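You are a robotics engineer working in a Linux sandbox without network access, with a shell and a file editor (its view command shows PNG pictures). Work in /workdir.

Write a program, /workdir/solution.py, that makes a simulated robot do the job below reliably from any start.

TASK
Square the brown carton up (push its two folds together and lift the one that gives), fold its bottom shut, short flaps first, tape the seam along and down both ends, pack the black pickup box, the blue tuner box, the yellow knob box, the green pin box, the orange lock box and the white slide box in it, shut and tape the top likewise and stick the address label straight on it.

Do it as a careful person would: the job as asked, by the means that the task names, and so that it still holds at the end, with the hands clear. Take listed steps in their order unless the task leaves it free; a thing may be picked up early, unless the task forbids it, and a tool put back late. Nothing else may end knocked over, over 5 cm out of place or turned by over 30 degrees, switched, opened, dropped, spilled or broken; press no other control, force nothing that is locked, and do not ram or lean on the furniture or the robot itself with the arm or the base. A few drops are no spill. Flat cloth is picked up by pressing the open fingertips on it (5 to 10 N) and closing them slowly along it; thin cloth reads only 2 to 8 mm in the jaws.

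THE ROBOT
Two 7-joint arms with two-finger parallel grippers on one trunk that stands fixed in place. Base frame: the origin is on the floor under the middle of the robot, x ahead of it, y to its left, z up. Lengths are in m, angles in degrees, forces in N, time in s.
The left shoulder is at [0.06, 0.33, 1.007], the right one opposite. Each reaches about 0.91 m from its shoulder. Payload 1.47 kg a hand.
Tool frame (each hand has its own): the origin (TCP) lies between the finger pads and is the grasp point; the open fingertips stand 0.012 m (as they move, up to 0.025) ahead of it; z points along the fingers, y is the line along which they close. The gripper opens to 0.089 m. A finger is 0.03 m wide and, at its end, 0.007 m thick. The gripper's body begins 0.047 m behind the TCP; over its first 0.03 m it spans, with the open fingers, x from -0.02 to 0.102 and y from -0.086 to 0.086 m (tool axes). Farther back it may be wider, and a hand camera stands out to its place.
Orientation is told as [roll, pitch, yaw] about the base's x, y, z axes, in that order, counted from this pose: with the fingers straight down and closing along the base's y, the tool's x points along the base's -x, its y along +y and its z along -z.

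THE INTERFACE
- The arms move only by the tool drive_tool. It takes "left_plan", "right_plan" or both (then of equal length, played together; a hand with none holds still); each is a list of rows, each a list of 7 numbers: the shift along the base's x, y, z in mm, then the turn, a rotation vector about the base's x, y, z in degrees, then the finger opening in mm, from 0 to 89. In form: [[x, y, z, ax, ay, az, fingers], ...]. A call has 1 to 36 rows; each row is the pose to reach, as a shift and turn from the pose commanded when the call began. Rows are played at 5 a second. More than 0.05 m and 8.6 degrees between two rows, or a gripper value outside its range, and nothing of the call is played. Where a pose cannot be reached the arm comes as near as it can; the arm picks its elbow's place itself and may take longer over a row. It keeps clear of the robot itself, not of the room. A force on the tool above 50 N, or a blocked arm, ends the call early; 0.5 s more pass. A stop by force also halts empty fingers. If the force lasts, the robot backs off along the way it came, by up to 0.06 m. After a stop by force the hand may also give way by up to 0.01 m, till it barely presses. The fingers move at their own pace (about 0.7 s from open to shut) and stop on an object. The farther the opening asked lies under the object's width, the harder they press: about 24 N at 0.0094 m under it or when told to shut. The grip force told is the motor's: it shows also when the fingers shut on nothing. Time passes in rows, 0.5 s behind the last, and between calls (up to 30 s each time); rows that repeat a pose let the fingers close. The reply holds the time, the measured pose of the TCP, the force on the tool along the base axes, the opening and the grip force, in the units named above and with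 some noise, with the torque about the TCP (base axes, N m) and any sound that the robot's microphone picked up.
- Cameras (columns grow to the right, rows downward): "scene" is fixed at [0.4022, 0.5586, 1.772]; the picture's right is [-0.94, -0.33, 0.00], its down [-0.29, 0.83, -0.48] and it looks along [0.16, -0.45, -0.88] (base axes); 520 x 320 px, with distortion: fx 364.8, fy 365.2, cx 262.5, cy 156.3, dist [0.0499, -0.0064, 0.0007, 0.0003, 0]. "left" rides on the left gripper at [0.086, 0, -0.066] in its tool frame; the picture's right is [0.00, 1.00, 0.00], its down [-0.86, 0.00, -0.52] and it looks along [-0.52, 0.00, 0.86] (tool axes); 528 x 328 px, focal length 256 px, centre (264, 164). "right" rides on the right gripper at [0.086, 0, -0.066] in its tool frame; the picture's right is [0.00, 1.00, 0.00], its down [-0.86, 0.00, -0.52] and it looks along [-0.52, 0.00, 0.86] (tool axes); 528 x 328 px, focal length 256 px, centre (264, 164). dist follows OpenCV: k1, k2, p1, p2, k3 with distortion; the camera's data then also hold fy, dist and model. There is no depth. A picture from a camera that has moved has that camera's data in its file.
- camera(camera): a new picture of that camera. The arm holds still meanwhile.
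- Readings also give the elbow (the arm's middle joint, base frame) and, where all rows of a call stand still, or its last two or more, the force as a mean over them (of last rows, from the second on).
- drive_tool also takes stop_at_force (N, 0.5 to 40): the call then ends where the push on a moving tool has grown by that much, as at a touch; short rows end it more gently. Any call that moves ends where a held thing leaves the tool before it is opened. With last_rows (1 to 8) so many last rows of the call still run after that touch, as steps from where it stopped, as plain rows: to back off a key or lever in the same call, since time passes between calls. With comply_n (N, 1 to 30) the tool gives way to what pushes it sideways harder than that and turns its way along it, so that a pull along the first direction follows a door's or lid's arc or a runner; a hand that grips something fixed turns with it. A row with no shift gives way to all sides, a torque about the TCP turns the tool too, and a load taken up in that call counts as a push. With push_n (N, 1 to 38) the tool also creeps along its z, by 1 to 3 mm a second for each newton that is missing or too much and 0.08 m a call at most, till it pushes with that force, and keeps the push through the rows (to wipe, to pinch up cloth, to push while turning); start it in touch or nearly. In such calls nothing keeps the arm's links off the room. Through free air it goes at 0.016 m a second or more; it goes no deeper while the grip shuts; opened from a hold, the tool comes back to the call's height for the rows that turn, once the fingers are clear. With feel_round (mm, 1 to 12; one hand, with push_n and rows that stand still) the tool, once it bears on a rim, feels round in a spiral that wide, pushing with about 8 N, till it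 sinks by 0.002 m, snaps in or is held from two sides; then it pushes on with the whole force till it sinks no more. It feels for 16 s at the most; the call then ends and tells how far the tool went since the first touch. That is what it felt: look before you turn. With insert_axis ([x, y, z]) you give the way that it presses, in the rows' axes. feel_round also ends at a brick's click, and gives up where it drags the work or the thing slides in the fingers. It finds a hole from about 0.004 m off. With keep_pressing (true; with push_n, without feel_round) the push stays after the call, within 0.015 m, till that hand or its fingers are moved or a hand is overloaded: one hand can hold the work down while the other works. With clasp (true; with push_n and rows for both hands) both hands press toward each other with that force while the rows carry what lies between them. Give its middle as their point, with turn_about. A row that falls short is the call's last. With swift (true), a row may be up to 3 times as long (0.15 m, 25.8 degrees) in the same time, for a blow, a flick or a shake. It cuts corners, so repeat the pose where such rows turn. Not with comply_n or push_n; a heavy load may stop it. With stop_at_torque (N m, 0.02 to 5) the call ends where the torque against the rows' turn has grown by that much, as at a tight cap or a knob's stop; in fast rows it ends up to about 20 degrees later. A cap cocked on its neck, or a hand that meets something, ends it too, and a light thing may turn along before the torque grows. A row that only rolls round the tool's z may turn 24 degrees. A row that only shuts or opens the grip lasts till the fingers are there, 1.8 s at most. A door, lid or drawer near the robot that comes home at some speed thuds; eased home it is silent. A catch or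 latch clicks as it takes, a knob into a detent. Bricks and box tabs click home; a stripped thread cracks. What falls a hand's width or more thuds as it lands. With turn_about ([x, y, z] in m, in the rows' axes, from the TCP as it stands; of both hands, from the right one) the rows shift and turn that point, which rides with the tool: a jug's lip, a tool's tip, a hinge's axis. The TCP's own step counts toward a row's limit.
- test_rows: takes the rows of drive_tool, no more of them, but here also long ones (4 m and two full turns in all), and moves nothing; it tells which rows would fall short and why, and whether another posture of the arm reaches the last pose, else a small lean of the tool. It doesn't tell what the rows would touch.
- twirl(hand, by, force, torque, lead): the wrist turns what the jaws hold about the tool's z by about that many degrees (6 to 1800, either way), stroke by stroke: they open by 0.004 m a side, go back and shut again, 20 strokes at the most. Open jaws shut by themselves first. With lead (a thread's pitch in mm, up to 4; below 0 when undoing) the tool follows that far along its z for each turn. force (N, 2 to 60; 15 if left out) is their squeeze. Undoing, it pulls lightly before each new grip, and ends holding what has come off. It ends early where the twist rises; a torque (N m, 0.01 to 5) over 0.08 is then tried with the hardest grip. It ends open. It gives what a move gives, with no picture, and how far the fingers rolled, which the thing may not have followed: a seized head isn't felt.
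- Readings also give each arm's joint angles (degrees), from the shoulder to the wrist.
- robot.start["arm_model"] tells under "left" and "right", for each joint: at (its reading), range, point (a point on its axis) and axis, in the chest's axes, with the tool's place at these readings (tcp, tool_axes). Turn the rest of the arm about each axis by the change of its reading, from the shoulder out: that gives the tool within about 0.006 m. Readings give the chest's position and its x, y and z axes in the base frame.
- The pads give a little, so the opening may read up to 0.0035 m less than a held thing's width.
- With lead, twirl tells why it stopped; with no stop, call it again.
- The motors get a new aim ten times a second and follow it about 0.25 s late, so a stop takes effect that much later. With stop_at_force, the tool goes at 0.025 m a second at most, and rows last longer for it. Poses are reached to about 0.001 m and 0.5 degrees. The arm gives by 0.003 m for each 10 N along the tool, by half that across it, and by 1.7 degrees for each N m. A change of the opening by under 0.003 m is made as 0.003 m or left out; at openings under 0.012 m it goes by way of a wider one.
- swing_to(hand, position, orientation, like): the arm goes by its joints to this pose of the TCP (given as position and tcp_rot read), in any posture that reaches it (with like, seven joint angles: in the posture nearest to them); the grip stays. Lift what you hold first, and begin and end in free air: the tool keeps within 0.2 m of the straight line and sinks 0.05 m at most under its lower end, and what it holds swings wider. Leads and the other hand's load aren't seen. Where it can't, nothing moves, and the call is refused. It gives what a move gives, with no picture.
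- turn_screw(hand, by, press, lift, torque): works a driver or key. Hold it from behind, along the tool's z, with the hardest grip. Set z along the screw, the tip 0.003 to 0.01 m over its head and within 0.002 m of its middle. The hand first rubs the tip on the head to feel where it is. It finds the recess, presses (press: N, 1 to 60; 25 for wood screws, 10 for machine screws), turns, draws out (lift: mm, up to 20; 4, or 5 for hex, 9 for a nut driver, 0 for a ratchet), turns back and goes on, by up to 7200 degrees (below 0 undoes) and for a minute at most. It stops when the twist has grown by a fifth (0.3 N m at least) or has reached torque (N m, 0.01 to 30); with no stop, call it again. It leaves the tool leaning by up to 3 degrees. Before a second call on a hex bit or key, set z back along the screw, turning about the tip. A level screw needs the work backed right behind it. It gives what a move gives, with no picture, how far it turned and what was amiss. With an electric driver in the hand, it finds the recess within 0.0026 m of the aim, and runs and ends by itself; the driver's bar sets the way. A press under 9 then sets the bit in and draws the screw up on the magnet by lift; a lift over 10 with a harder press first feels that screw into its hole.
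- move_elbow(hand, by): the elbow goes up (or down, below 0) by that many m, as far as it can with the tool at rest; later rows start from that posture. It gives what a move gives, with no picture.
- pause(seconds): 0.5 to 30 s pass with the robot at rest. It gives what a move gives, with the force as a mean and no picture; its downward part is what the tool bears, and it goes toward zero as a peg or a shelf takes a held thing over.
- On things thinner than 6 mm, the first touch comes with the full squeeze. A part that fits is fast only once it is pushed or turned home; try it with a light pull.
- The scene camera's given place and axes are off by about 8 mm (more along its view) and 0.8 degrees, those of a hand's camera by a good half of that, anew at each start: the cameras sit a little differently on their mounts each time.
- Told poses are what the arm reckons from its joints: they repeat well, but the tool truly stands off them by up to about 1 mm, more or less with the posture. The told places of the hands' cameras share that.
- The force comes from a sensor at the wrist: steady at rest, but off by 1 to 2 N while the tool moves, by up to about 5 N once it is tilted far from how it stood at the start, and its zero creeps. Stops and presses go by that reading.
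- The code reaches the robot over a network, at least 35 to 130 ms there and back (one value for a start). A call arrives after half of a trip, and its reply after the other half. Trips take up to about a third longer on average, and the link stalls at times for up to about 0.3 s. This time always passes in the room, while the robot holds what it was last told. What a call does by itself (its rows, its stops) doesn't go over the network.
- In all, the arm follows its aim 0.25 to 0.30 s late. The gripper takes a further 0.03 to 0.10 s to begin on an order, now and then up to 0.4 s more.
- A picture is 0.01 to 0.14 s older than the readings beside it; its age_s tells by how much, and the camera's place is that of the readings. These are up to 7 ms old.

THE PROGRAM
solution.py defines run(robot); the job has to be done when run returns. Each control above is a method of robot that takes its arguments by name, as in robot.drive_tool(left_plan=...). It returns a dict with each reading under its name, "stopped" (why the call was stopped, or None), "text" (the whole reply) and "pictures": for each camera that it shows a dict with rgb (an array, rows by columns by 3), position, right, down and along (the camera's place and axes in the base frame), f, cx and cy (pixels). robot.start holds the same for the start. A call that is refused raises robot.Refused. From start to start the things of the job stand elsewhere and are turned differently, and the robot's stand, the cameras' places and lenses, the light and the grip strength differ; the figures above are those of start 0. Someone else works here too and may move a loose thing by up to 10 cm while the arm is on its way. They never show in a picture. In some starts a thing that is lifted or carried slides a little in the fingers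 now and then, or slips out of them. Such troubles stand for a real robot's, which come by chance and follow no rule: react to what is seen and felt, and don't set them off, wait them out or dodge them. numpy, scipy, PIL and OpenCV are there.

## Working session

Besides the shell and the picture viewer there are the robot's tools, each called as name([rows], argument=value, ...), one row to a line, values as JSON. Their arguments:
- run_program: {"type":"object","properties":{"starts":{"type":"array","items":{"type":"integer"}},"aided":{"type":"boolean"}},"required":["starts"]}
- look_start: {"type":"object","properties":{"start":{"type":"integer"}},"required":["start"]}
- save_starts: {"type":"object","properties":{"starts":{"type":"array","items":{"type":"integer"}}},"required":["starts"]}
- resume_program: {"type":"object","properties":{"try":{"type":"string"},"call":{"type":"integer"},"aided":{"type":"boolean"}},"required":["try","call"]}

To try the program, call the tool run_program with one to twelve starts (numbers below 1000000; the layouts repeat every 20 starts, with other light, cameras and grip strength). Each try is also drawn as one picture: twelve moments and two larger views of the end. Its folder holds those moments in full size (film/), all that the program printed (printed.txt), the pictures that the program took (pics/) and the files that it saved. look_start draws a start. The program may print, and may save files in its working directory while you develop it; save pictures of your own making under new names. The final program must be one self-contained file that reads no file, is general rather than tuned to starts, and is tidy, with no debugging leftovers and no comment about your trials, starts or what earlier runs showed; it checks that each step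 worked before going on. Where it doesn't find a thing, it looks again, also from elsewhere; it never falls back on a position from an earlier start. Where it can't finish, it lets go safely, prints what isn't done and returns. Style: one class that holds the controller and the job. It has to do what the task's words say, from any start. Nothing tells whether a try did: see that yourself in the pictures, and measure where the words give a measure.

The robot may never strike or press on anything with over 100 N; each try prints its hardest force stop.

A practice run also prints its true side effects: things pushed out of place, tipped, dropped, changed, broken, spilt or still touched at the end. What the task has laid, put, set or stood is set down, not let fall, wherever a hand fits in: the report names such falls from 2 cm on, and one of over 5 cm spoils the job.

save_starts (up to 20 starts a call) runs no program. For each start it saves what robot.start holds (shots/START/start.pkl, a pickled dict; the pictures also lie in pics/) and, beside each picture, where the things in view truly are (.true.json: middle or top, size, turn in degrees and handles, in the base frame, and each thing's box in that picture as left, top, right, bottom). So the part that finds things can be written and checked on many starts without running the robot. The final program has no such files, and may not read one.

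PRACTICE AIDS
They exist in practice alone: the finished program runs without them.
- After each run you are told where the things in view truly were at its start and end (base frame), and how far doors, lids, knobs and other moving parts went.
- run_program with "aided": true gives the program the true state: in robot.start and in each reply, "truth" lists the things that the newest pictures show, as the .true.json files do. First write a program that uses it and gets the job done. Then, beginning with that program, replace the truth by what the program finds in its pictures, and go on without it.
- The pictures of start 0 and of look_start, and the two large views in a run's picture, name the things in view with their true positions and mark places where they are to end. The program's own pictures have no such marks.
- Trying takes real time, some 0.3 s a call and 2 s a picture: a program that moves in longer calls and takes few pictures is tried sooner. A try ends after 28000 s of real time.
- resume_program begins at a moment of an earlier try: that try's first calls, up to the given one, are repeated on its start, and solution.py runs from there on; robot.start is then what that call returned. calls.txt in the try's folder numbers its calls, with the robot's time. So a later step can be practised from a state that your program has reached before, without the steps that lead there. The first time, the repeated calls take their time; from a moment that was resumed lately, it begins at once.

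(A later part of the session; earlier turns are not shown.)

```bash
cd /workdir && sed -n 1,470p job.py
```

```text
from eyes import *

FOLD = HALF_LENGTH + HALF_WIDTH - CARD
# How the hands stand at the folds (offset along the fold, lean), and how high and slanted the right one holds its fold.
STANCES = {'left': [(-0.01, lean) for lean in (0, 12, 24)], 'right': [(-0.01, 0)]}
HOLDS = [(0.0065, 8), (0.002, 1), (0.008, 8), (0.003, -6)]
# How the left hand takes the carton by a long flap: offset along it, slant, and the camera's side.
PINCHES = [(offset, slant, 1) for offset in (-0.045, -0.07) for slant in (30, 40, 20, 50)]
STRIP, LABEL_SPOT = 0.02, vec(0, -0.03, SHUT)

ROLLER, ROLLER_RADIUS = vec(0.140, -0.049, 0), 0.012
# Where the roller's axle passes the carton: beyond its ends, over its top, and at the tape's tails.
END, TOP, TAIL, MIDWAY = OUTER[0] + ROLLER_RADIUS + 0.002, SHUT + ROLLER_RADIUS + 0.005, SHUT - 0.054, -0.015
GUN_HULL = np.vstack([(HANDLE + GUN_EDGES[1]) * [1, 1, side] for side in (1, -1)])
GUN_BLOCKS = {'handle': ((-0.08, -0.019, 0), 0, (0.068, 0.011, 0.017)), 'roll': ((0.038, 0.007, 0), None, (0.053, 0, 0.029)),
              'nose': ((0.09, -0.035, 0), 0, (0.063, 0.027, 0.029))}
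AT_THE_GUN = dict.fromkeys([*GUN_BLOCKS, 'clutter'], 0)


class Job(Eyes):

    # ------------------------------------------------------------ the carton

    def __init__(self, robot):
        super().__init__(robot)
        self.cameras = self.gun_place = self.seat = self.label_hand = None
        self.gun_is_out = False
        self.doubted = np.zeros(3)
        self.turning, self.fallen = [], set()

    def steps(self):
        def shut(end):
            return [(f'fold the short {end} flaps', self.fold_short_flaps), (f'fold the long {end} flaps', self.fold_long_flaps),
                    (f'tape the {end} from one end', self.tape_half), ('put the tape gun back', self.end_taping),
                    *[('give the carton a quarter turn', functools.partial(self.turn_carton, quarter)) for quarter in (1, 0)],
                    (f'tape the {end} from the other end', self.tape_half), ('put the tape gun back', self.end_taping)]

        return [('find the things', self.survey), ('square the carton up', self.square_up), ('stand it up', self.stand_up),
                *shut('bottom'), ('lay it on its side', self.lay_on_side), ('set it upright', self.set_upright),
                ('spread its flaps', self.spread_flaps), *[(f'pack the {name} box', functools.partial(self.pack, name)) for name in BOXES],
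                *shut('top'), ('take the label', self.take_label), ('stick the label on', self.stick_label),
                ('smooth the label', self.smooth_label)]

    def run(self, first=0):
        steps = self.steps()
        for k, (what, step) in list(enumerate(steps))[first:]:
            if not self.insist(what, step):
                print('Not done:', ', '.join(what for what, _ in steps[k:]))
                break
        self.insist('clear the hands', self.finish)

    def insist(self, what, step):
        """Does the step, and after a mishap begins it again with a new look. Tells whether it got done."""
        for attempt in range(4):
            try:
                if attempt:
                    self.recover()
                step()
                return True
            except (RuntimeError, self.robot.Refused) as mishap:
                print(f'Could not {what}: {mishap}')
        return False

    def confirm(self, name, place, seen):
        """Stops the step if a thing isn't seen at its place, unless a new look has just found it there again."""
        if not seen and np.linalg.norm(place - self.doubted) > 0.005:
            self.doubted = place
            raise RuntimeError(f'{name} is not where it was')

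    def recover(self):
        self.free_hands()
        if 'carton' in self.blocks:
            self.see_carton()

    def free_hands(self):
        """Sets down what the hands carry, but for the label, and takes them off the work."""
        for hand in HANDS:
            self.resync(hand)
        self.still_held()
        self.lay_gun_down()
        carrying = [hand for hand in self.busy if hand != self.label_hand]
        if carrying:
            self.play({hand: [shifted(self.aim[hand], -0.2 * Z)] for hand in carrying}, step=0.006, stop_at_force=4, loose=True)
            self.let_go(*carrying)
        for hand in HANDS:
            if self.aim[hand][0][2] < TABLE + 0.3:
                self.go(hand, backed(self.aim[hand], 0.03), shifted(backed(self.aim[hand], 0.03), 0.07 * Z), step=0.015, loose=True)

    def finish(self):
        self.label_hand = None
        self.put_gun_back()
        self.park(*HANDS)

    def survey(self):
        """Finds the things of the job, and chooses the place to work on the carton."""
        def found(name, find, target, reach):
            first = find(pictures, target, reach)
            return self.search(name, lambda others, _: find(others, target, reach), target) if first is None else first

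        self.blocks = {'bench': (vec(0.9, 0, TABLE), 0, vec(0.65, 1.0, 0.25))}
        pictures = self.calibrate(self.survey_pictures())
        del self.blocks['bench']
        self.set_label(found('the label', self.find_label, vec(0.7, -0.05, FEEDER_TOP), (0.22, 0.3)))
        label = self.label
        self.blocks['leaflet'] = at_height(label + vec(0.16, 0.24, 0), TABLE + 0.1), 0, vec(0.06, 0.13, 0.125)
        self.blocks['clutter'] = at_height(label + 0.35 * X, TABLE + 0.05), 0, vec(0.3, 0.7, 0.05)
        self.set_gun(found('the tape gun', self.find_gun, at_height(label + vec(-0.13, -0.4, 0), TABLE), (0.3, 0.35)))
        self.set_carton(found('the carton', lambda others, target, reach: self.find_carton(others, [vec(*target[:2], -72, 2, 0, 0, 0, 0, 1, 0)], reach),
                              at_height(label + vec(-0.18, -0.17, 0), TABLE), 0.12))
        for name in BOXES:
            self.blocks[name] = found(f'the {name} box', functools.partial(self.find_box, name), at_height(label + vec(-0.17, 0.17, 0), TABLE), (0.19, 0.33))
        footprints = [corners(centre[None], turn(Z, heading)[None], half[None])
                      for centre, heading, half in (self.blocks[name] for name in (*BOXES, 'carton'))]
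        self.bare_table = cv2.convexHull(np.float32(footprints).reshape(-1, 3)[:, :2].copy())
        spot = at_height(label + vec(np.interp(label[0], [0.62, 0.82], [-0.17, -0.225]), -0.135, 0), 0)
        self.work_place = spot, np.interp(label[0], [0.62, 0.8], [-72, -57])

    def set_label(self, label):
        self.label, self.label_axes = label[0], turn(Z, label[1])
        self.blocks['feeder'] = at_height(self.label + 0.053 * self.label_axes[:, 0], TABLE + 0.041), label[1], vec(0.06, 0.06, 0.041)

    def set_carton(self, state):
        """Notes how the carton stands, and the room that it takes."""
        self.state, self.heading, self.shear, self.lying = state, state[2], state[3], state[8]
        self.along, self.across = level(self.heading), level(self.heading + 90)
        centres, axes, halves = carton_slabs(state[None])
        self.panels = centres[0], axes[0], halves
        self.middle, points = centres[0, :4].mean(0), corners(*self.panels)
        self.blocks['carton'] = bounding_block(points[[0, 1, 2, 3, 8, 9, 10, 11]], self.heading)
        self.blocks['flaps'] = bounding_block(points[4:8], self.heading)

    def changed(self, **changes):
        """The carton's state with those changes."""
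        state = self.state.copy()
        for name, value in changes.items():
            state[STATE[name]] = value[:2] if name == 'place' else value
        return state

    def see_carton(self, **changes):
        """Looks for the carton, expecting it as last seen but for the changes, or as before or after a turn."""
        def find(pictures, reach):
            self.watch_boxes(pictures)
            return self.find_carton(pictures, self.turning or [self.state], reach)

        self.set_carton(self.changed(**changes))
        self.set_carton(self.search('the carton', find, self.middle + 0.03 * Z * (not self.lying)))
        self.turning = []

    def see_box(self, name):
        place = self.blocks[name][0]
        self.blocks[name] = self.search(f'the {name} box', lambda pictures, reach: self.find_box(name, pictures, place, (reach, reach)), place)

    def best_hand(self, path, options, **touched):
        """The lowest cost at which one of the hands can play its path alone, and that hand."""
        return min((self.choose(path, {hand: options[hand]}, **touched)[0], hand) for hand in HANDS)

    def approach(self, path, options, **touched):
        """Brings the hands to the first poses of their paths at the carton, and makes sure that it is still there."""
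        chosen = self.enter(path, options, carton=0, flaps=0, **touched)
        self.confirm('the carton', self.middle, self.carton_is_there())
        return chosen

    def on_carton(self, along, across, up):
        return self.middle + along * self.along + across * self.across + up * Z

    def both(self, pose, values, **options):
        """Plays pose(hand, value) for the values with both hands."""
        return self.play({hand: [pose(hand, value) for value in values] for hand in HANDS}, **options)

    def fold_pose(self, hand, stance, hold, angle=2, squeeze=0.0, up=0.0):
        """Shut fingers against a fold of the lying carton while its walls stand at that angle."""
        (offset, lean), (height, slant) = stance, hold
        height, slant = np.interp(angle, [16, 45], [height, 0]), np.interp(angle, [16, 45], [slant, 0])
        u, a, low = self.along, self.across, TABLE - self.middle[2]
        tilt, lift = np.interp(angle, [35, 85], [2, 52]), np.interp(angle, [45, 85], [0, 0.012])
        if hand == 'left':
            axes = frame(sind(tilt) * u + cosd(tilt) * (sind(lean) * a - cosd(lean) * Z), u)
            corner = self.on_carton(squeeze - FOLD - 0.03 * cosd(tilt), offset, low + 0.0015 + lift + 0.007 * sind(lean))
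        else:
            axes = frame(-sind(slant) * u - cosd(slant) * Z, -u)
            rise = angle - math.degrees(math.asin((0.03 * (sind(tilt) - sind(2)) + lift) / 0.21))
            corner = self.on_carton(FOLD - 0.14 * (1 - cosd(rise)) - squeeze, offset,
                                    low + height - 0.08 * max(squeeze, 0) + 0.14 * (sind(rise) - sind(2)))
        tip = corner - SIDE[hand] * 0.015 * axes[:, 0]
        return tip + up * Z - axes[:, 2] * tip_lead(0), axes, 0

    def squaring_path(self, hand, stance):
        return ([self.fold_pose(hand, stance, HOLDS[0], 2, squeeze, up) for squeeze, up in ((-0.008, 0.06), (-0.008, 0))]
                + [self.fold_pose(hand, stance, HOLDS[0], angle) for angle in (35, 60, 85, 105, 70, 40)])

    def make_room(self):
        """Slides the flat carton, if need be, to where the fingers fit in beside both of its folds."""
        start = self.state
        others = [block for name, block in self.blocks.items() if name not in ('carton', 'flaps')]
        outline = np.array([(x, y, 0, 0) for x in np.linspace(-FOLD, FOLD, 24) for y in np.linspace(-OPEN, OPEN, 16)])
        fingers = np.array([(side * (FOLD + out), -0.01, 0.015, 0.02) for side in (1, -1) for out in (0.01, 0.025)])

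        def room(shape, state):
            placed = np.column_stack([at_height(state, TABLE + 0.01) + shape[:, :3] @ turn(Z, state[2]).T, shape[:, 3]])
            return min(block_gap(placed, block) for block in others)

        def cost(move):
            return (shortfall(room(fingers, start + move), 0.02) + shortfall(room(outline, start + move), 0.012)
                    + np.linalg.norm(move) / 0.08 + 0.8 * move.any())

        ways = []
        for move in sorted((np.pad(vec(x, y) / 100, (0, 8)) for x in range(-12, 13, 2) for y in range(-12, 13, 2)), key=cost)[:60]:
            if ways and cost(move) + 0.6 > min(way[0] for way in ways):
                break
            self.set_carton(start + move)
            squaring = self.choose(self.squaring_path, STANCES, carton=0, flaps=0)[0]
            self.set_carton(self.half_open())
            ways.append((cost(move) + (squaring + self.choose(self.raising_path, {'left': PINCHES}, carton=0, flaps=0)[0]) / 3, move))
        self.set_carton(start)
        move = min(ways, key=lambda way: way[0])[1]
        print('   room', len(ways), round(min(c for c, _ in ways), 1), (move[:2] * 1000).round(), room(fingers, start).round(3))
        if move.any():
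            self.slide(at_height(move, 0))

    def slide(self, by):
        """Draws the flat carton over the table under the open fingertips."""
        def path(hand, option):
            press = touching(frame(-Z, option * self.across), self.on_carton(0.02, 0, 0.006), Z, 70)
            end = shifted(press, by + 0.004 * unit(by))
            return [shifted(press, 0.05 * Z), press, end, shifted(end, 0.05 * Z)]

        _, hand = self.best_hand(path, dict.fromkeys(HANDS, [1, -1]), carton=0, flaps=0)
        _, press, end, clear = path(hand, self.approach(path, {hand: [1, -1]})[hand])
        unloaded = self.force(hand)
        self.go(hand, shifted(press, 0.002 * Z), step=0.01)
        depth = self.press(hand, -Z, 9, unloaded, 0.0004)
        self.go(hand, shifted(end, (0.002 - depth) * Z), step=0.004, rest=2)
        self.go(hand, clear, step=0.015)
        self.see_carton(place=self.middle + by)

    def half_open(self):
        """The state in which the flat carton comes to rest once its creases have been bent."""
        return self.changed(place=self.on_carton(-HALF_WIDTH * (1 - cosd(40)), 0, 0), shear=36)

    def square_up(self):
        """Pushes the folds together, lifts the right one and bends the creases past square."""
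        def move(stops, **options):
            self.both(lambda hand, stop: self.fold_pose(hand, stance, hold, *stop), stops, **options)

        self.see_carton()
        if self.shear > 22:
            return
        self.make_room()
        stance = self.approach(self.squaring_path, STANCES)['left']
        for hold in HOLDS:
            squeeze = self.prise(move)
            if squeeze:
                break
        else:
            raise RuntimeError('the carton does not open')
        self.turning = [self.state, self.half_open()]
        move([(angle, np.interp(angle, [16, 40, 85], [squeeze, 0.007, 0])) for angle in (18, 21, *range(25, 106, 5))])
        self.wait(6)
        move([(angle,) for angle in range(100, 34, -5)] + [(35, -0.01), (35, -0.01, 0.1)])
        self.set_carton(self.half_open())
        self.see_carton()
        if self.shear < 22:
            raise RuntimeError('the carton has fallen flat again')

    def prise(self, move):
        """Squeezes the flat carton and lifts one fold a little. Tells the squeeze if that has opened it, else lets go."""
        def span():
            tips = [self.measured(hand)[0] + tip_lead(0) * self.measured(hand)[1][:, 2] for hand in HANDS]
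            return np.linalg.norm(tips[1] - tips[0])

        move([(2, -0.008, 0.012), (2, -0.008, 0.002)], step=0.02, rest=1)
        unloaded, squeeze = self.force('right'), 0
        move([(2, 0)], step=0.003)
        while (push := max((self.force('right') - unloaded) @ self.along, 0.75 * np.linalg.norm(self.force('left')))) < 30 and squeeze < 0.04:
            squeeze += (33 - push) * 0.00055
            move([(2, squeeze)], step=0.004, rest=1)
        flat = span()
        move([(angle, squeeze) for angle in (4, 6, 8, 10, 12, 14, 16)], rest=1)
        print(f'   square squeeze {1000*squeeze:.0f} push {push:.0f} -> {(self.force("right") - unloaded) @ self.along:.0f} shrink {1000*(flat-span()):.1f}')
        if flat - span() > 0.0016 and (self.force('right') - unloaded) @ self.along > 12:
            return squeeze
        move([(angle, squeeze) for angle in (12, 8, 4, 2)] + [(2, -0.008, 0.002)], step=0.008)
        return None

    def pinch_upright(self, option, shear, to, heading):
        """Poses that pinch the carton's upper or far long flap and hold it upright with its middle at to."""
        offset, slant, camera = option
        back, out = (Z, -self.across) if self.lying else (self.across, Z)
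        axes = frame(sind(slant) * self.along - cosd(slant) * out, camera * self.along)
        depth = np.interp(abs(slant), [40, 50], [0.015, 0.003])
        pinch = self.on_carton(offset + HALF_WIDTH * cosd(shear), 0, 0) + HALF_WIDTH * sind(shear) * back + (OPEN - depth) * out, axes, 0
        poses = [shifted(backed(opened(pinch, 50), 0.07), 0.02 * Z), opened(pinch, 50), pinch]
        high = at_height(self.middle, TABLE + 0.135)
        for share in np.linspace(0, 1, 5):
            rotation = turn(Z, share * (heading - self.heading)) @ turn(self.along, -90 * share * self.lying)
            poses.append(carried(pinch, self.middle, rotation, high + share * (to - high)))
        return poses

    def half_side(self, angle):
        """From the middle of the carton at the work place to the middle of its far wall, when sheared to that angle."""
        return HALF_WIDTH * level(self.work_place[1] + angle)

    def sprung_shear(self):
        """Once it no longer bears its own weight, the lying carton springs open a little more."""
        return min(self.shear + 14 * self.lying, 90)

    def raising_path(self, hand, option):
        (spot, heading), shear, sprung = self.work_place, self.shear - 3 * self.lying, self.half_side(self.sprung_shear())
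        poses = self.pinch_upright(option, shear, at_height(spot, TABLE + OPEN + 0.02) + sprung - self.half_side(shear), heading)
        return poses + [shifted(poses[-1], self.half_side(135) - sprung)]

    def stand_up(self):
        """Stands the half-open carton on its top flaps, and bends its creases past square so that it stays square."""
        (spot, heading), sprung, side = self.work_place, self.sprung_shear(), self.half_side
        standing, u = self.changed(place=spot, heading=heading, shear=sprung, lying=False), level(heading)

        def right_path(hand, option):
            offset, tilt, camera = option
            axes = frame(-cosd(tilt) * Z - sind(tilt) * u, camera * u)
            pinch = at_height(spot + offset * u, TABLE + 2 * OPEN + 0.005), axes, 0
            return [backed(opened(shifted(pinch, -side(sprung)), 54), 0.07)] + [shifted(pinch, -side(angle)) for angle in (sprung, 135)]

        self.clear_place(carton_block(standing))
        poses = self.raising_path('left', self.approach(self.raising_path, {'left': PINCHES})['left'])
        self.go('left', poses[1], step=0.02)
        self.pinch('left')
        self.turning = [self.state, standing]
        self.go('left', *poses[3:-1], step=0.025, angle=6)
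        self.set_carton(standing)
        options = [(offset, tilt, camera) for offset in (0.05, 0.06) for camera in (1, -1) for tilt in (20, 30, 10, 0)]
        option = self.enter(right_path, {'right': options}, carton=0, flaps=0)['right']
        self.go('right', opened(right_path('right', option)[1], 54), step=0.02)
        self.pinch('right')
        held = dict(self.aim)

        def pose(hand, angle):
            return shifted(held[hand], -SIDE[hand] * (side(angle) - side(sprung)))

        self.turning = [standing, self.changed(shear=88)]
        self.both(pose, np.linspace(sprung, 135, 19)[1:])
        self.wait(6)
        self.both(pose, np.linspace(135, 90, 10)[1:])
        self.both(lambda hand, down: shifted(pose(hand, 90), -down * Z), [0.012, 0.028], step=0.006, stop_at_force=4)
        self.let_go(*HANDS)
        self.see_carton(shear=88)
        if self.lying or abs(self.shear - 90) > 7:
            raise RuntimeError('the carton does not stand square')

    def pinch(self, hand):
        self.hold(hand, 0, 1.5, 7, 'the flap')

    def let_go(self, *hands):
        self.release(30, *hands)
        self.play({hand: [backed(self.aim[hand], 0.07)] for hand in hands}, step=0.02, loose=True)

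    def fold_short_flaps(self):
        """Folds both short flaps in at once, and far past flat, since they spring back."""
        def pose(hand, option, angle, up=0.0):
            tilt, lean, camera = option
            inward = -SIDE[hand] * self.along
            axes = frame(sind(tilt) * inward + sind(lean) * self.across - Z, camera * self.along)
            flap, normal = sind(angle) * inward + cosd(angle) * Z, sind(angle) * Z - cosd(angle) * inward
            point = self.on_carton(0, 0.001 * lean, SHORT_HINGE) - HALF_LENGTH * inward + np.interp(angle, [0, 90], [0.045, 0.036]) * flap
            return shifted(touching(axes, point + CARD / 2 * normal, normal), up * Z)

        def path(hand, option):
            return [pose(hand, option, -18, 0.06)] + [pose(hand, option, angle) for angle in (-15, 45, 100, 150)]

        options = {'left': [(tilt, lean, camera) for tilt, lean in ((21, 0), (30, 0), (30, 12)) for camera in (1, -1)],
                   'right': [(tilt, lean, 1) for tilt, lean in ((21, 0), (10, 0), (0, 0), (0, 12))]}
        for _ in range(3):
            chosen = self.approach(path, options)
            self.both(lambda hand, angle: pose(hand, chosen[hand], angle), range(-15, 151, 15))
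            self.wait(10)
            self.both(lambda hand, angle: pose(hand, chosen[hand], angle), range(140, 59, -10))
            self.both(lambda hand, up: pose(hand, chosen[hand], 60, up), [0.08])
            self.see_carton(short=85)
            if min(self.state[4:6]) > 82:
                return
        if min(self.state[4:6]) < 65:
            raise RuntimeError('a short flap has sprung back')

    def long_flap_pose(self, hand, option, angle, face, up=0.0):
        """Shut fingers against the outer (1) or inner (-1) face of a long flap; the left hand has the far one."""
        offset, tilt, camera = option
        inward = SIDE[hand] * self.across
        if hand == 'left':
            axes, lean, half = frame(sind(tilt) * self.along - cosd(tilt) * Z, camera * self.across), 0, 0.015
        else:
            axes, lean, half = frame(sind(tilt) * self.across - cosd(tilt) * Z, camera * self.along), -tilt, 0.007
        slope = angle if (angle - lean) * face > 0 else lean
        normal = face * (sind(slope) * Z - cosd(slope) * inward)
        edge = self.on_carton(offset, 0, LONG_HINGE) - HALF_WIDTH * inward + FLAP * (sind(angle) * inward + cosd(angle) * Z)
        depth = 0.02 + half * abs(sind(slope - lean))
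        return shifted(touching(axes, edge - depth * (sind(slope) * inward + cosd(slope) * Z) + CARD / 2 * normal, normal), up * Z)

    def bend_long_flaps(self, first, last, rest, hold):
        """Pushes both long flaps from the first angle to the last at once, and lets them back to about rest.

        Tells whether they gave way."""
        face = np.sign(last - first)

        def path(hand, option):
            return ([self.long_flap_pose(hand, option, first, face, 0.06)]
                    + [self.long_flap_pose(hand, option, angle, face) for angle in np.linspace(first, last, 4)])

        def pose(hand, angle, up=0.0):
            return self.long_flap_pose(hand, chosen[hand], angle, face, up)

        chosen = self.approach(path, {'left': [(-0.03, tilt, camera) for tilt in (30, 40, 20) for camera in (1, -1)],
                                      'right': [(-0.03, tilt, camera) for tilt in (35, 25) for camera in (1, -1)]})
        self.both(pose, [first], step=0.02)
        if self.both(pose, np.linspace(first, last, 20)[1:], stop_at_force=16):
            self.recover()
            return False
        self.wait(hold)
        self.both(pose, np.linspace(last, rest, 8)[1:])
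        self.both(lambda hand, up: pose(hand, rest, up), [0.07])
        self.see_carton(long=0.55 * last)
        return True

    def fold_long_flaps(self):
        if not self.bend_long_flaps(min(self.state[6:8]) - 15, 96, 40, 3) and max(self.state[6:8]) < 25:
            self.fold_short_flaps()
        if min(self.state[6:8]) < 25:
            raise RuntimeError('a long flap still stands up')

    def spread_flaps(self):
        self.bend_long_flaps(max(*self.state[6:8], 0) + 10, -85, -30, 8)
        if max(self.state[6:8]) > -25:
            raise RuntimeError('a long flap is still in the way')

    # ------------------------------------------------------------ the tape

    def press(self, hand, direction, force, unloaded, give):
        """Goes on along direction, by give per missing newton, until the hand pushes with that force. Tells how far."""
        gone, before = 0, math.inf
        for _ in range(12):
            missing = force + (self.force(hand) - unloaded) @ direction
            if abs(missing) < 0.17 * force:
                return gone
            yielding = 0.7 * before < missing < 0.5 * force and before > 0
            by = np.clip(missing * give * (2.5 if yielding else 1), -0.005, 0.005)
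            if abs(gone + by) > 0.035:
                break
            self.shift(hand, by * direction, rest=1)
            gone, before = gone + by, missing
        raise RuntimeError('the hand finds nothing to press on')

    def set_gun(self, gun):
        """Notes where the tape gun lies, as centre and heading, and the room that it takes."""
        self.gun = gun
        for name, (centre, heading, half) in GUN_BLOCKS.items():
            self.blocks[name] = gun[0] + turn(Z, gun[1]) @ centre, heading if heading is None else gun[1], vec(*half)

    def see_gun(self):
        place = self.gun[0]
        self.set_gun(self.search('the tape gun', lambda pictures, reach: self.find_gun(pictures, place, (reach + 0.1,) * 2), place, ['right']))

    def gun_grasp(self, tilt=42, camera=1):
        """The pose that takes the lying gun by its handle. At the usual tilt, the handle's end comes to rest on the gripper."""
        centre, heading = self.gun
        nose = level(heading)
        return centre + turn(Z, heading) @ vec(-0.052, -0.019, 0.001), frame(sind(tilt) * nose - cosd(tilt) * Z, camera * nose), 45

    def roller_pose(self, along, up):
        """The right hand's pose with the gun nose down, and its roller there over the carton's seam."""
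        axes = np.column_stack([-Z, self.along, -self.across])
        return self.on_carton(along, 0, up) + axes @ (self.seat[0] - ROLLER), axes @ self.seat[1], 0
```

```bash
cd /workdir && sed -n 470,942p job.py
```

```text
    def gun_route(self):
        """Poses that take the gun from its place to the carton's seam, so low that a fall would do little harm."""
        centre, heading = self.gun
        lying, upright = (centre + turn(Z, heading) @ self.seat[0], turn(Z, heading) @ self.seat[1], 0), self.roller_pose(END + 0.02, TAIL)
        fingers = lying[1][:, 2] + upright[1][:, 2]
        half_way = (lying[0] + upright[0]) / 2, frame(fingers, np.cross(fingers, Z)), 0
        poses = [lying] + [between(a, b, share) for a, b in ((lying, half_way), (half_way, upright)) for share in (0.25, 0.5, 0.75, 1)]
        hull = (GUN_HULL - self.seat[0]) @ self.seat[1]
        return ([(at_height(tcp, TABLE + 0.02 - (hull @ axes[2]).min()), axes, 0) for tcp, axes, _ in poses]
                + [self.roller_pose(along, TOP + 0.012) for along in (END + 0.02, MIDWAY)])

    def see_gun_seat(self):
        """Notes how the tape gun sits in the hand. Tells whether that is good enough to work with."""
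        slide = self.find_gun_seat()
        if slide is not None:
            self.seat = [part[0] for part in gun_seats(slide[None])]
        return slide is not None and abs(slide[0]) < 0.025 and slide[2] < 0.009 and abs(slide[3]) < 8

    def take_gun(self):
        """Takes the tape gun from below the right hand, and turns it nose down beside the carton."""
        gun = self.refind_gun()
        self.confirm('the tape gun', self.gun[0], gun)
        self.set_gun(gun or self.gun)
        self.go('right', self.gun_grasp(), step=0.02)
        self.hold('right', 0, 19, 25, 'the handle')
        if not self.gun_place or math.dist(self.gun[0], self.gun_place[0]) > 0.025:
            self.gun_place = self.gun
        self.gun_is_out, self.seat = True, (GUN_HELD_AT, GUN_HELD_AXES)
        route = self.gun_route()
        self.set_gun(self.gun_place)
        self.go('right', route[0], step=0.01)
        self.go('right', *route[1:-2], self.roller_pose(END + 0.02, TAIL))
        if not self.see_gun_seat():
            raise RuntimeError('the tape gun has slid in the fingers')

    def lay_gun_down(self):
        """Takes the tape gun, if the hand has it, back along its route and lets go of it."""
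        if self.seat and 'right' in self.busy:
            for last, guard in ((-2, {}), (-3, {'stop_at_force': 8}), (0, {})):
                self.see_gun_seat()
                route, (tcp, axes, _) = self.gun_route(), self.aim['right']
                nearest = np.argmin([math.dist(tcp, pose[0]) + np.linalg.norm(turn_between(axes, pose[1])) / 300 for pose in route])
                self.go('right', *route[last:nearest + 1][::-1], step=0.03, **guard)
            self.go('right', shifted(route[0], -0.03 * Z), step=0.004, stop_at_force=5)
            self.release(45, 'right')
            self.go('right', shifted(backed(self.aim['right'], 0.04), 0.08 * Z))
        self.seat = None

    def put_gun_back(self):
        """Lays the tape gun down, and sees to it that it lies where it was taken from."""
        self.free_hands()
        for _ in range(5):
            if not self.gun_is_out:
                return
            self.see_gun()
            angle = wrap(self.gun_place[1] - self.gun[1])
            self.gun_is_out = math.dist(self.gun[0], self.gun_place[0]) > 0.02 or abs(angle) > 10
            if self.gun_is_out:
                self.drag_gun(np.clip(angle, -90, 90))
        raise RuntimeError('the tape gun is not at its place')

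    def drag_gun(self, angle):
        """Draws the tape gun over the table until its roll is at its place, and turns it about the roll."""
        pivot, to = (centre + turn(Z, heading) @ HUB for centre, heading in (self.gun, self.gun_place))

        def path(hand, option):
            grasp = self.gun_grasp(*option)
            return [backed(grasp, 0.08), grasp] + [carried(opened(grasp, 0), pivot, turn(Z, share * angle), to + 0.002 * Z)
                                                   for share in np.linspace(0, 1, 5)]

        options = [(tilt, camera) for tilt in (20, 0, 35, -15) for camera in (1, -1) if camera * tilt > -25]
        poses = path('right', self.enter(path, {'right': options}, **AT_THE_GUN)['right'])
        self.go('right', poses[1], step=0.015)
        self.hold('right', 0, 19, 25, 'the handle')
        self.go('right', *poses[2:], step=0.015, angle=5)
        self.set_gun((to - turn(Z, self.gun[1] + angle) @ HUB, self.gun[1] + angle))
        self.release(45, 'right')
        self.go('right', backed(self.aim['right'], 0.08), loose=True)

    def tape_half(self):
        """Rolls tape up the right end and past the middle of the seam, while the left hand holds the long flaps down."""
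        def hold(option, up, opening=40):
            tilt, camera = option
            axes = frame(sind(tilt) * self.along - cosd(tilt) * Z, camera * self.along)
            return touching(axes, self.on_carton(-0.07, 0, SHUT + up), Z, opening)

        def path(hand, option):
            if hand == 'left':
                return [hold(option, 0.08, 60)] + [hold(option, 0)] * len(route)
            return [shifted(self.gun_grasp(), 0.1 * Z)] + route

        self.put_gun_back()
        self.see_gun()
        self.seat = GUN_HELD_AT, GUN_HELD_AXES
        route = self.gun_route()
        option = self.approach(path, {'left': [(tilt, camera) for camera in (1, -1) for tilt in (30, 40, 20)], 'right': [0]}, **AT_THE_GUN)['left']
        self.go('left', hold(option, 0.05, 60), rest=2)
        bare = self.force('left')
        self.go('left', hold(option, -0.002), step=0.005)
        self.press('left', -Z, 11, bare, 0.0005)
        self.take_gun()
        unloaded = self.force('right')
        self.go('right', self.roller_pose(END + 0.012, TAIL), step=0.01)
        self.go('right', self.roller_pose(END, TAIL), step=0.006)
        depth = self.roll((END, TAIL), (END, SHUT - 0.005), -self.along, 5.5, unloaded)
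        corner = [(END - depth, SHUT + 0.004), (OUTER[0] - 0.002, SHUT + 0.013), (OUTER[0] - 0.005, TOP + 0.003), (OUTER[0] - 0.007, TOP)]
        self.go('right', *[self.roller_pose(*stop) for stop in corner], step=0.003)
        self.roll(corner[-1], (MIDWAY, TOP), -Z, 8, unloaded)
        self.play({'left': [hold(option, 0.012)], 'right': [self.roller_pose(MIDWAY, TOP + 0.012)]}, step=0.008, rest=3)
        print('   flaps push', (self.force('left') - bare).round(1))
        if (self.force('left') - bare)[2] > 3:
            raise RuntimeError('the tape does not hold the flaps down')
        self.set_carton(self.changed(short=90, long=90))

    def end_taping(self):
        self.put_gun_back()
        self.see_carton()

    def roll(self, first, last, direction, force, unloaded):
        """Rolls from first to last (along, up), pressed in by as much as gives the force. Tells how much that is.

        The tape is heard to rip off its roll every few centimetres."""
        rips = self.rips
        depth = self.press('right', direction, force, unloaded, 0.0005 if direction[2] else 0.0015)
        for along, up in np.linspace(first, last, math.ceil(math.dist(first, last) / 0.026) + 1)[1:]:
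            self.go('right', shifted(self.roller_pose(along, up), depth * direction), step=0.006, rest=1)
            push = (unloaded - self.force('right')) @ direction
            print(f'[{1000*along:.0f},{1000*up:.0f} d{1000*depth:.0f} {push:.0f}N{"*" * self.reply["text"].count("rip,") + "*" * ("heard: rip" in self.reply["text"])}]', end=' ')
            depth += self.press('right', direction, force, unloaded, 0.0007)
        print('rips', self.rips - rips)
        if self.rips - rips < math.dist(first, last) // 0.04:
            raise RuntimeError('the tape does not run off its roll')
        return depth

    def turn_carton(self, quarter):
        """Turns the carton on the spot, across (1) or along (0) its usual heading, with a push at each of two opposite corners."""
        heading = self.work_place[1]
        (depth, width), turned = np.roll(OUTER, quarter), self.changed(heading=heading + 90 * quarter)

        def pose(hand, option, left, out=0.0, up=0.0):
            swing, tilt, camera = option
            lean, normal = SIDE[hand] * level(heading + swing), SIDE[hand] * level(heading - left)
            point = self.on_carton(0, 0, SHUT - 0.025 + up) + (depth + out) * normal + (width - 0.026) * np.cross(Z, normal)
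            return touching(frame(-sind(tilt) * lean - cosd(tilt) * Z, turn(Z, camera) @ lean), point, normal)

        def path(hand, option):
            return [pose(hand, option, angle, 0.012, 0.06)] + [pose(hand, option, left) for left in np.linspace(angle, 0, 5)]

        angle = wrap(turned[2] - self.heading - 60, 180) + 60
        if angle > 12:
            self.clear_place((self.middle, None, vec(np.linalg.norm(OUTER), 0, OPEN)))
            options = [(swing, tilt, camera) for swing, tilt in ((-45, 25), (-25, 35), (-65, 35), (-20, 50)) for camera in (0, 90, -90, 180)]
            chosen = self.approach(path, dict.fromkeys(HANDS, options))
            self.turning = [self.state, self.changed(heading=turned[2] - angle / 2), turned]
            for stops, step in (([(angle, 0.012)], 0.015), ([(left,) for left in np.linspace(angle, 0, 25)], 0.004), ([(0, 0.012), (0, 0.012, 0.06)], 0.015)):
                self.both(lambda hand, stop: pose(hand, chosen[hand], *stop), stops, step=step)
            self.turning = []
            self.see_carton(heading=turned[2])
        self.set_carton(self.changed(heading=turned[2] + wrap(self.heading - turned[2], 180)))
        if abs(self.heading - turned[2]) > 15:
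            raise RuntimeError('the carton has not turned')

    # ------------------------------------------------------------ turning the carton over

    def lay_on_side(self):
        """Clasps the carton's ends and lays it down with its shut bottom away from the robot."""
        if self.lying:
            return
        u, a, pivot, heading = self.along, self.across, self.on_carton(0, 0, 0.006), -90
        to = at_height(self.work_place[0] + 0.035 * level(heading + 90), TABLE + OUTER[1])

        def path(hand, option, gap=-0.006):
            swing, tilt, camera = option
            inward = -SIDE[hand] * u
            axes = frame(cosd(tilt) * (sind(swing) * a - cosd(swing) * Z) + sind(tilt) * inward, camera * inward)
            clasp = touching(axes, pivot - (OUTER[0] + gap) * inward, -inward, 50)
            poses = [shifted(clasp, 0.03 * Z - 0.04 * inward), shifted(clasp, -0.012 * inward), clasp]
            for share in np.linspace(0, 1, 5):
                rotation = turn(Z, share * (heading - self.heading)) @ turn(u, -90 * share)
                poses.append(carried(clasp, pivot, rotation, at_height(pivot + share * (to - pivot), pivot[2] + 0.04)))
            down = carried(clasp, pivot, rotation, to)
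            clear = shifted(down, 0.025 * SIDE[hand] * level(heading))
            return poses + [down, clear, shifted(clear, 0.1 * Z)]

        options = [(swing, *way) for way in ((30, -1), (20, -1), (45, -1), (60, 1), (70, 1)) for swing in (55, 70, 40, 85)]
        laid = self.changed(place=to - 0.006 * level(heading + 90), heading=heading, shear=90, short=0, long=0, lying=True, taped=True)
        self.clear_place(carton_block(laid))
        chosen = self.approach(path, {'left': options, 'right': options})
        poses = {hand: path(hand, chosen[hand]) for hand in HANDS}
        self.turning = [self.state, laid]
        for first, last, step in ((1, 2, 0.02), (2, 3, 0.003), (3, 8, 0.015), (8, 9, 0.008), (9, 11, 0.015)):
            self.play({hand: poses[hand][first:last] for hand in HANDS}, step=step, angle=6)
        self.set_carton(laid)
        self.see_carton()
        if not self.lying:
            raise RuntimeError('the carton has not turned over')

    def set_upright(self):
        """Takes the lying carton by its upper long flap and stands it on its bottom."""
        spot, heading = self.work_place
        for _ in range(11):
            if np.linalg.norm((spot - 0.005 * Y - SHOULDER['left'])[:2]) < 0.795:
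                spot = spot - 0.005 * Y
        upright = self.changed(place=spot, heading=heading, lying=False)

        def path(hand, option):
            poses = self.pinch_upright(option, 90, at_height(spot, TABLE + SHUT + 0.05), heading)
            return poses + [shifted(poses[-1], -0.035 * Z)]

        ways = {'right': [(0, slant, camera) for slant in (0, -20, 20, -40) for camera in (1, -1)],
                'left': [(-0.02, slant, camera) for slant in (30, 45, 15) for camera in (1, -1)]}
        self.clear_place(carton_block(upright))
        _, hand = self.best_hand(path, ways, carton=0, flaps=0)
        poses = path(hand, self.approach(path, {hand: ways[hand]})[hand])
        self.go(hand, poses[1], step=0.02)
        self.pinch(hand)
        self.turning = [self.state, upright]
        self.go(hand, *poses[3:], step=0.025, angle=6)
        self.shift(hand, -0.03 * Z, step=0.005, stop_at_force=4)
        self.let_go(hand)
        self.set_carton(upright)
        self.see_carton()
        if self.lying:
            raise RuntimeError('the carton has fallen over')

    # ------------------------------------------------------------ packing

    def box_grasp(self, block, span, side, tilt, offset=0.0):
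        """The pose that holds a box across one of its two level axes, with the camera on either side."""
        centre, heading, half = block
        camera = side * level(heading + 90 * (1 - span))
        axes, width = frame(sind(tilt) * camera - cosd(tilt) * Z, camera), 2000 * half[span]
        return centre + offset * camera + (half[2] - 0.014) * Z - axes[:, 2] * tip_lead(width), axes, width

    def carrying_path(self, block, grasp, margin, to, rotation, height):
        """Poses that take up a box, carry it at that height and set it down, turned, with its centre at to."""
        place, wide = carried(grasp, block[0], rotation, to), min(89, grasp[2] + margin)
        start, end = shifted(grasp, height * Z), shifted(place, (height + block[0][2] - to[2]) * Z)
        return [opened(backed(grasp, 0.07), wide), opened(grasp, wide),
                *[between(start, end, share) for share in np.linspace(0, 1, 5)], place]

    def best_way(self, name, place, path, options, **touched):
        """The lowest cost at which a hand can take the box along the path to the place, and what carry needs for that."""
        cost, hand = self.best_hand(path, dict.fromkeys(HANDS, options), **touched, **{name: 0})
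        return cost, (name, place, hand, path, options, touched)

    def packing_way(self, name, block):
        _, span, slot, floor, offset, tilt = BOXES[name]
        place = at_height(self.on_carton(*slot, 0), TABLE + floor + block[2][2]), self.heading + 90 * span, block[2]

        def path(hand, option):
            side, margin = option
            grasp = self.box_grasp(block, span, side, tilt, offset)
            return self.carrying_path(block, grasp, margin, place[0], turn(Z, self.heading + 90 - heading_of(grasp[1][:, 0])), 0.185)

        return self.best_way(name, place, path, [(side, margin) for margin in (20, 11) for side in (1, -1)], carton=2, flaps=2)

    def is_tipped(self, name):
        return self.blocks[name][2][2] != BOXES[name][0][2] / 2

    def moving_way(self, name, keep_clear, later_cost):
        """The cheapest way to set a box, face up, on a free spot of the table away from the block keep_clear."""
        block, half, tipped = self.blocks[name], vec(*BOXES[name][0]) / 2, self.is_tipped(name)
        others = [other for key, other in self.blocks.items() if key != name] + [keep_clear]
        heading = block[1] + 90 * (block[2][0] != half[0])
        low, high = self.bare_table[:, 0].min(0), self.bare_table[:, 0].max(0)
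        places = [(vec(x, y, TABLE + half[2]), heading + angle, half)
                  for x in np.arange(low[0], high[0], 0.025) for y in np.arange(low[1], high[1], 0.025)
                  if cv2.pointPolygonTest(self.bare_table, (x, y), True) > 0.025 for angle in (0, 45, -45, 90)]
        options = [(0, side, 62, 18) for side in (1, -1)] if tipped else [
            (span, side, tilt, margin) for tilt, margin in ((20, 18), (40, 18), (0, 12), (55, 12))
            for span in (1, 0) for side in (1, -1) if half[span] < 0.039]

        def merit(place):
            room = min(apart(place, other) for other in others)
            reach = max(np.linalg.norm((place[0] - SHOULDER[hand])[:2]) for hand in HANDS)
            return min(room, 0.04) + min(apart(place, keep_clear), 0.11) / 3 - max(reach, 0.62) / 5 - (room < 0.006)

        best = math.inf, None
        for place in sorted(places, key=merit, reverse=True)[:90:3]:
            def path(hand, option, place=place):
                span, side, tilt, margin = option
                grasp = self.box_grasp(block, span, side, tilt)
                rotation = turn(Z, place[1] - heading) @ turn(grasp[1][:, 1], 90 * tipped * np.sign(np.cross(Z, grasp[1][:, 0]) @ grasp[1][:, 1]))
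                return self.carrying_path(block, grasp, margin, place[0], rotation, 0.05)

            later = later_cost(place) if merit(place) > -0.5 else math.inf
            if later < 6:
                cost, way = self.best_way(name, place, path, options)
                best = min(best, (cost + later, way), key=lambda one: one[0])
                if best[0] < 5:
                    break
        return best

    def clear_place(self, place):
        """Moves away the boxes that lie where the carton is to go."""
        for name in self.boxes():
            if apart(self.blocks[name], place) < 0.012:
                self.see_box(name)
                print('   clearing', name, apart(self.blocks[name], place))
                cost, way = self.moving_way(name, place, lambda _: 0)
                if way:
                    self.carry(*way)

    def has_fallen_in(self, name):
        """Whether a box that has left the fingers lies in the carton: seen there whole, or in part and nowhere else."""
        pictures = self.look(self.middle, 0.4, other_way=1)
        found = self.find_box(name, pictures, self.blocks[name][0], (0.2, 0.2))
        inside = top_points((at_height(self.middle, TABLE + 0.03), self.heading, vec(*OUTER, 0)), 40)
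        return apart(found or self.blocks[name], self.blocks['carton']) < -0.005 and colour_share(pictures, name, inside, self.panels).mean() > 0.01

    def pack(self, name):
        if name not in self.fallen or not self.has_fallen_in(name):
            self.put_in(name)
        del self.blocks[name]

    def put_in(self, name):
        """Takes the box to its place in the carton; if that suits the arms better, by way of another spot on the table."""
        self.see_box(name)
        cost, way = (math.inf, None) if self.is_tipped(name) else self.packing_way(name, self.blocks[name])
        if cost > 6:
            moving_cost, moving = self.moving_way(name, self.blocks['carton'], lambda place: self.packing_way(name, place)[0])
            print(f'   {name}: direct {cost:.1f}, relay {moving_cost:.1f}', moving and moving[2])
            if moving_cost < cost:
                self.carry(*moving)
                cost, way = self.packing_way(name, self.blocks[name])
        if cost > 40:
            raise RuntimeError('no hand can take it there')
        self.carry(*way)

    def carry(self, name, place, hand, path, options, touched):
        """Takes the box along the path, sets it down gently and makes sure that it is at its place."""
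        poses = path(hand, self.enter(path, {hand: options}, **touched, **{name: 0})[hand])
        self.confirm(f'the {name} box', self.blocks[name][0], self.box_is_at(name, self.pictures(hand), self.blocks[name], 0.007))
        width = poses[-1][2]
        self.go(hand, poses[1], step=0.02, stop_at_force=12)
        self.hold(hand, width - 10, width - 5, width + 3, 'the box')
        self.fallen.add(name)
        poses = [opened(pose, width - 10) for pose in poses]
        try:
            self.go(hand, *poses[2:-1], step=0.025)
            if not self.go(hand, shifted(poses[-1], 0.016 * Z), step=0.02, stop_at_force=8):
                self.go(hand, shifted(poses[-1], -0.008 * Z), step=0.003, stop_at_force=3)
        finally:
            self.blocks[name] = at_height(self.aim[hand][0], TABLE + place[2][2]), *place[1:]
        self.release(width + 7, hand)
        self.go(hand, opened(poses[-2], width + 7), step=0.02)
        self.blocks[name] = place
        if not self.box_is_at(name, self.pictures(hand), place, 0.012):
            raise RuntimeError(f'the {name} box is not at its place')
        self.fallen.discard(name)

    # ------------------------------------------------------------ the label

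    def label_pinch(self, option):
        """The pose that pinches the strip of the label that hangs over the feeder's lip."""
        swing, offset, camera = option
        strip = self.label_axes @ turn(Y, 15)
        axes = strip @ frame(level(swing), camera * level(swing + 90))
        tip = self.label - STRIP / 2 * self.label_axes[:, 0] + strip @ vec(-0.0015 - 0.015 * abs(sind(swing)), offset, 0)
        return tip - tip_lead(0) * axes[:, 2], axes, 0

    def laying_path(self, hand, spot):
        """Poses that set the far edge of the label on the carton and unroll the rest of it about that edge."""
        toward = -SIDE[hand] * self.along
        rotation = turn(Z, heading_of(toward)) @ turn(Y, 35) @ self.label_axes.T
        edge = spot + 1.5 * STRIP * toward
        arc = [edge + 1.97 * STRIP * (sind(angle) * Z - cosd(angle) * toward) for angle in (50, 40, 30, 20, 11)]
        return [carried(self.label_grasp, self.label - STRIP / 2 * self.label_axes[:, 0], rotation, point) for point in [arc[0] + 0.05 * Z] + arc]

    def peel(self, hand, pinch):
        """Pinches the label a little above its plane and tries it with a light pull, until it leaves its backing."""
        ahead = self.label_axes[:, 0]
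        for _ in range(40):
            self.label_grasp = shifted(pinch, self.random.uniform(-0.001, 0.001) * ahead)
            grasp = shifted(self.label_grasp, self.random.uniform(0.0025, 0.0048) * Z)
            for _ in range(2):
                self.resync(hand)
                self.go(hand, opened(grasp, 24), step=0.01, rest=2)
            unloaded = self.force(hand)
            self.grip(hand, 0)
            free = abs(self.force(hand) - unloaded)[2] < 1.5
            for by in (0.0015, 0.0025):
                if free:
                    self.shift(hand, -by * ahead, rest=2)
                    free = abs((self.force(hand) - unloaded) @ ahead) < 1
            print(f'{(1000 * (grasp[0] - pinch[0])[::2]).round(1)} w{self.width(hand):.1f}', end=' ')
            if free and self.width(hand) > 0.1:
                return
            self.go(hand, grasp)
            self.grip(hand, 24)
        raise RuntimeError('the label does not come off its backing')

    def take_label(self):
        def path(hand, option):
            pinch = self.label_pinch(option)
            return [opened(backed(pinch, 0.05), 24), opened(pinch, 24), shifted(pinch, self.label_axes @ vec(-0.03, 0, 0.08))]

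        if self.label_hand in self.busy:
            return
        place = self.label
        self.set_label(self.search('the label', lambda pictures, reach: self.find_label(pictures, place, (reach, reach)), place))
        options = [(swing, offset, camera) for swing, offset in ((0, 0), (0, 0.015), (-15, 0.015), (-30, 0.02), (15, -0.015)) for camera in (1, -1)]
        _, hand = self.best_hand(path, dict.fromkeys(HANDS, options), feeder=0)
        self.peel(hand, self.label_pinch(self.enter(path, {hand: options}, feeder=0)[hand]))
        self.label_hand, self.busy[hand] = hand, (0.1, 5)
        self.shift(hand, self.label_axes @ vec(-0.02, 0, 0.02), step=0.005)
        self.shift(hand, self.label_axes @ vec(-0.01, 0, 0.06), step=0.015)

    def lay_label(self, hand):
        """Lays the label on the carton, and pins it there with the other hand while the fingers come off its glue."""
        other, toward, spot = HANDS[hand == 'left'], -SIDE[hand] * self.along, self.on_carton(*LABEL_SPOT)
        poses = self.laying_path(hand, spot)

        def pin(option, up):
            tilt, camera = option
            axes = frame(-sind(tilt) * toward - cosd(tilt) * Z, camera * self.across)
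            return touching(axes, spot + (0.018 - 0.007 * cosd(tilt) + 0.3 * up) * toward + up * Z, Z)

        def path(which, option):
            return poses if which == hand else [pin(option, 0.07)] * 5 + [pin(option, 0)]

        option = self.approach(path, {hand: [0], other: [(tilt, camera) for tilt in (40, 50) for camera in (1, -1)]})[other]
        self.go(hand, poses[1], step=0.01)
        self.go(hand, *poses[2:], step=0.004, rest=1)
        self.go(other, pin(option, 0.012), step=0.015, rest=2)
        unloaded = self.force(other)
        self.go(other, pin(option, 0), step=0.003)
        self.press(other, -Z, 8, unloaded, 0.0005)
        self.wait(2)
        self.release(8, hand)
        self.go(hand, backed(self.aim[hand], 0.028), step=0.003)
        self.go(hand, backed(self.aim[hand], 0.06))
        self.go(other, pin(option, 0.07), step=0.015)

    def see_stuck_label(self):
        """The middle of the label on the carton, where it has to lie straight."""
        self.see_carton()
        top = self.on_carton(0, 0, SHUT + 0.001)
        centre, heading, _ = self.search('the label', lambda pictures, _: self.find_label(pictures, top, (0.11, 0.11), 'wood'), top)
        print('   label at', ((centre - top) @ turn(Z, self.heading) * 1000).round(), wrap(heading - self.heading, 180))
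        if abs(wrap(heading - self.heading, 90)) > 10:
            raise RuntimeError('the label is askew')
        return at_height(centre, top[2] - 0.001)

    def stick_label(self):
        if self.label_hand in self.busy:
            self.lay_label(self.label_hand)
        self.label = self.see_stuck_label()

    def smooth_label(self):
        """Presses the label down all over with upright fingertips."""
        def dab(option, along, across, up):
            tilt, camera = option
            axes = frame(sind(tilt) * self.along - cosd(tilt) * Z, camera * self.across)
            return touching(axes, self.label + along * self.along + across * self.across + up * Z, Z)

        def path(hand, option):
            return [dab(option, 0, 0, 0.05), dab(option, -0.022, 0.02, 0), dab(option, 0.022, -0.02, 0)]

        options = [(tilt, camera) for tilt in (0, 8, -8) for camera in (1, -1)]
        _, hand = self.best_hand(path, dict.fromkeys(HANDS, options), carton=0, flaps=0)
        option = self.enter(path, {hand: options}, carton=0, flaps=0)[hand]
        unloaded = self.force(hand)
        for along in (0, 0.011, -0.011, 0.022, -0.022):
            for across in (0.02, -0.02):
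                self.go(hand, dab(option, along, across, 0.025), step=0.015)
                self.go(hand, dab(option, along, across, -0.002), step=0.005)
                self.press(hand, -Z, 8, unloaded, 0.0004)
                self.wait(1)
                self.shift(hand, 0.028 * Z, step=0.015)
        self.see_stuck_label()
```

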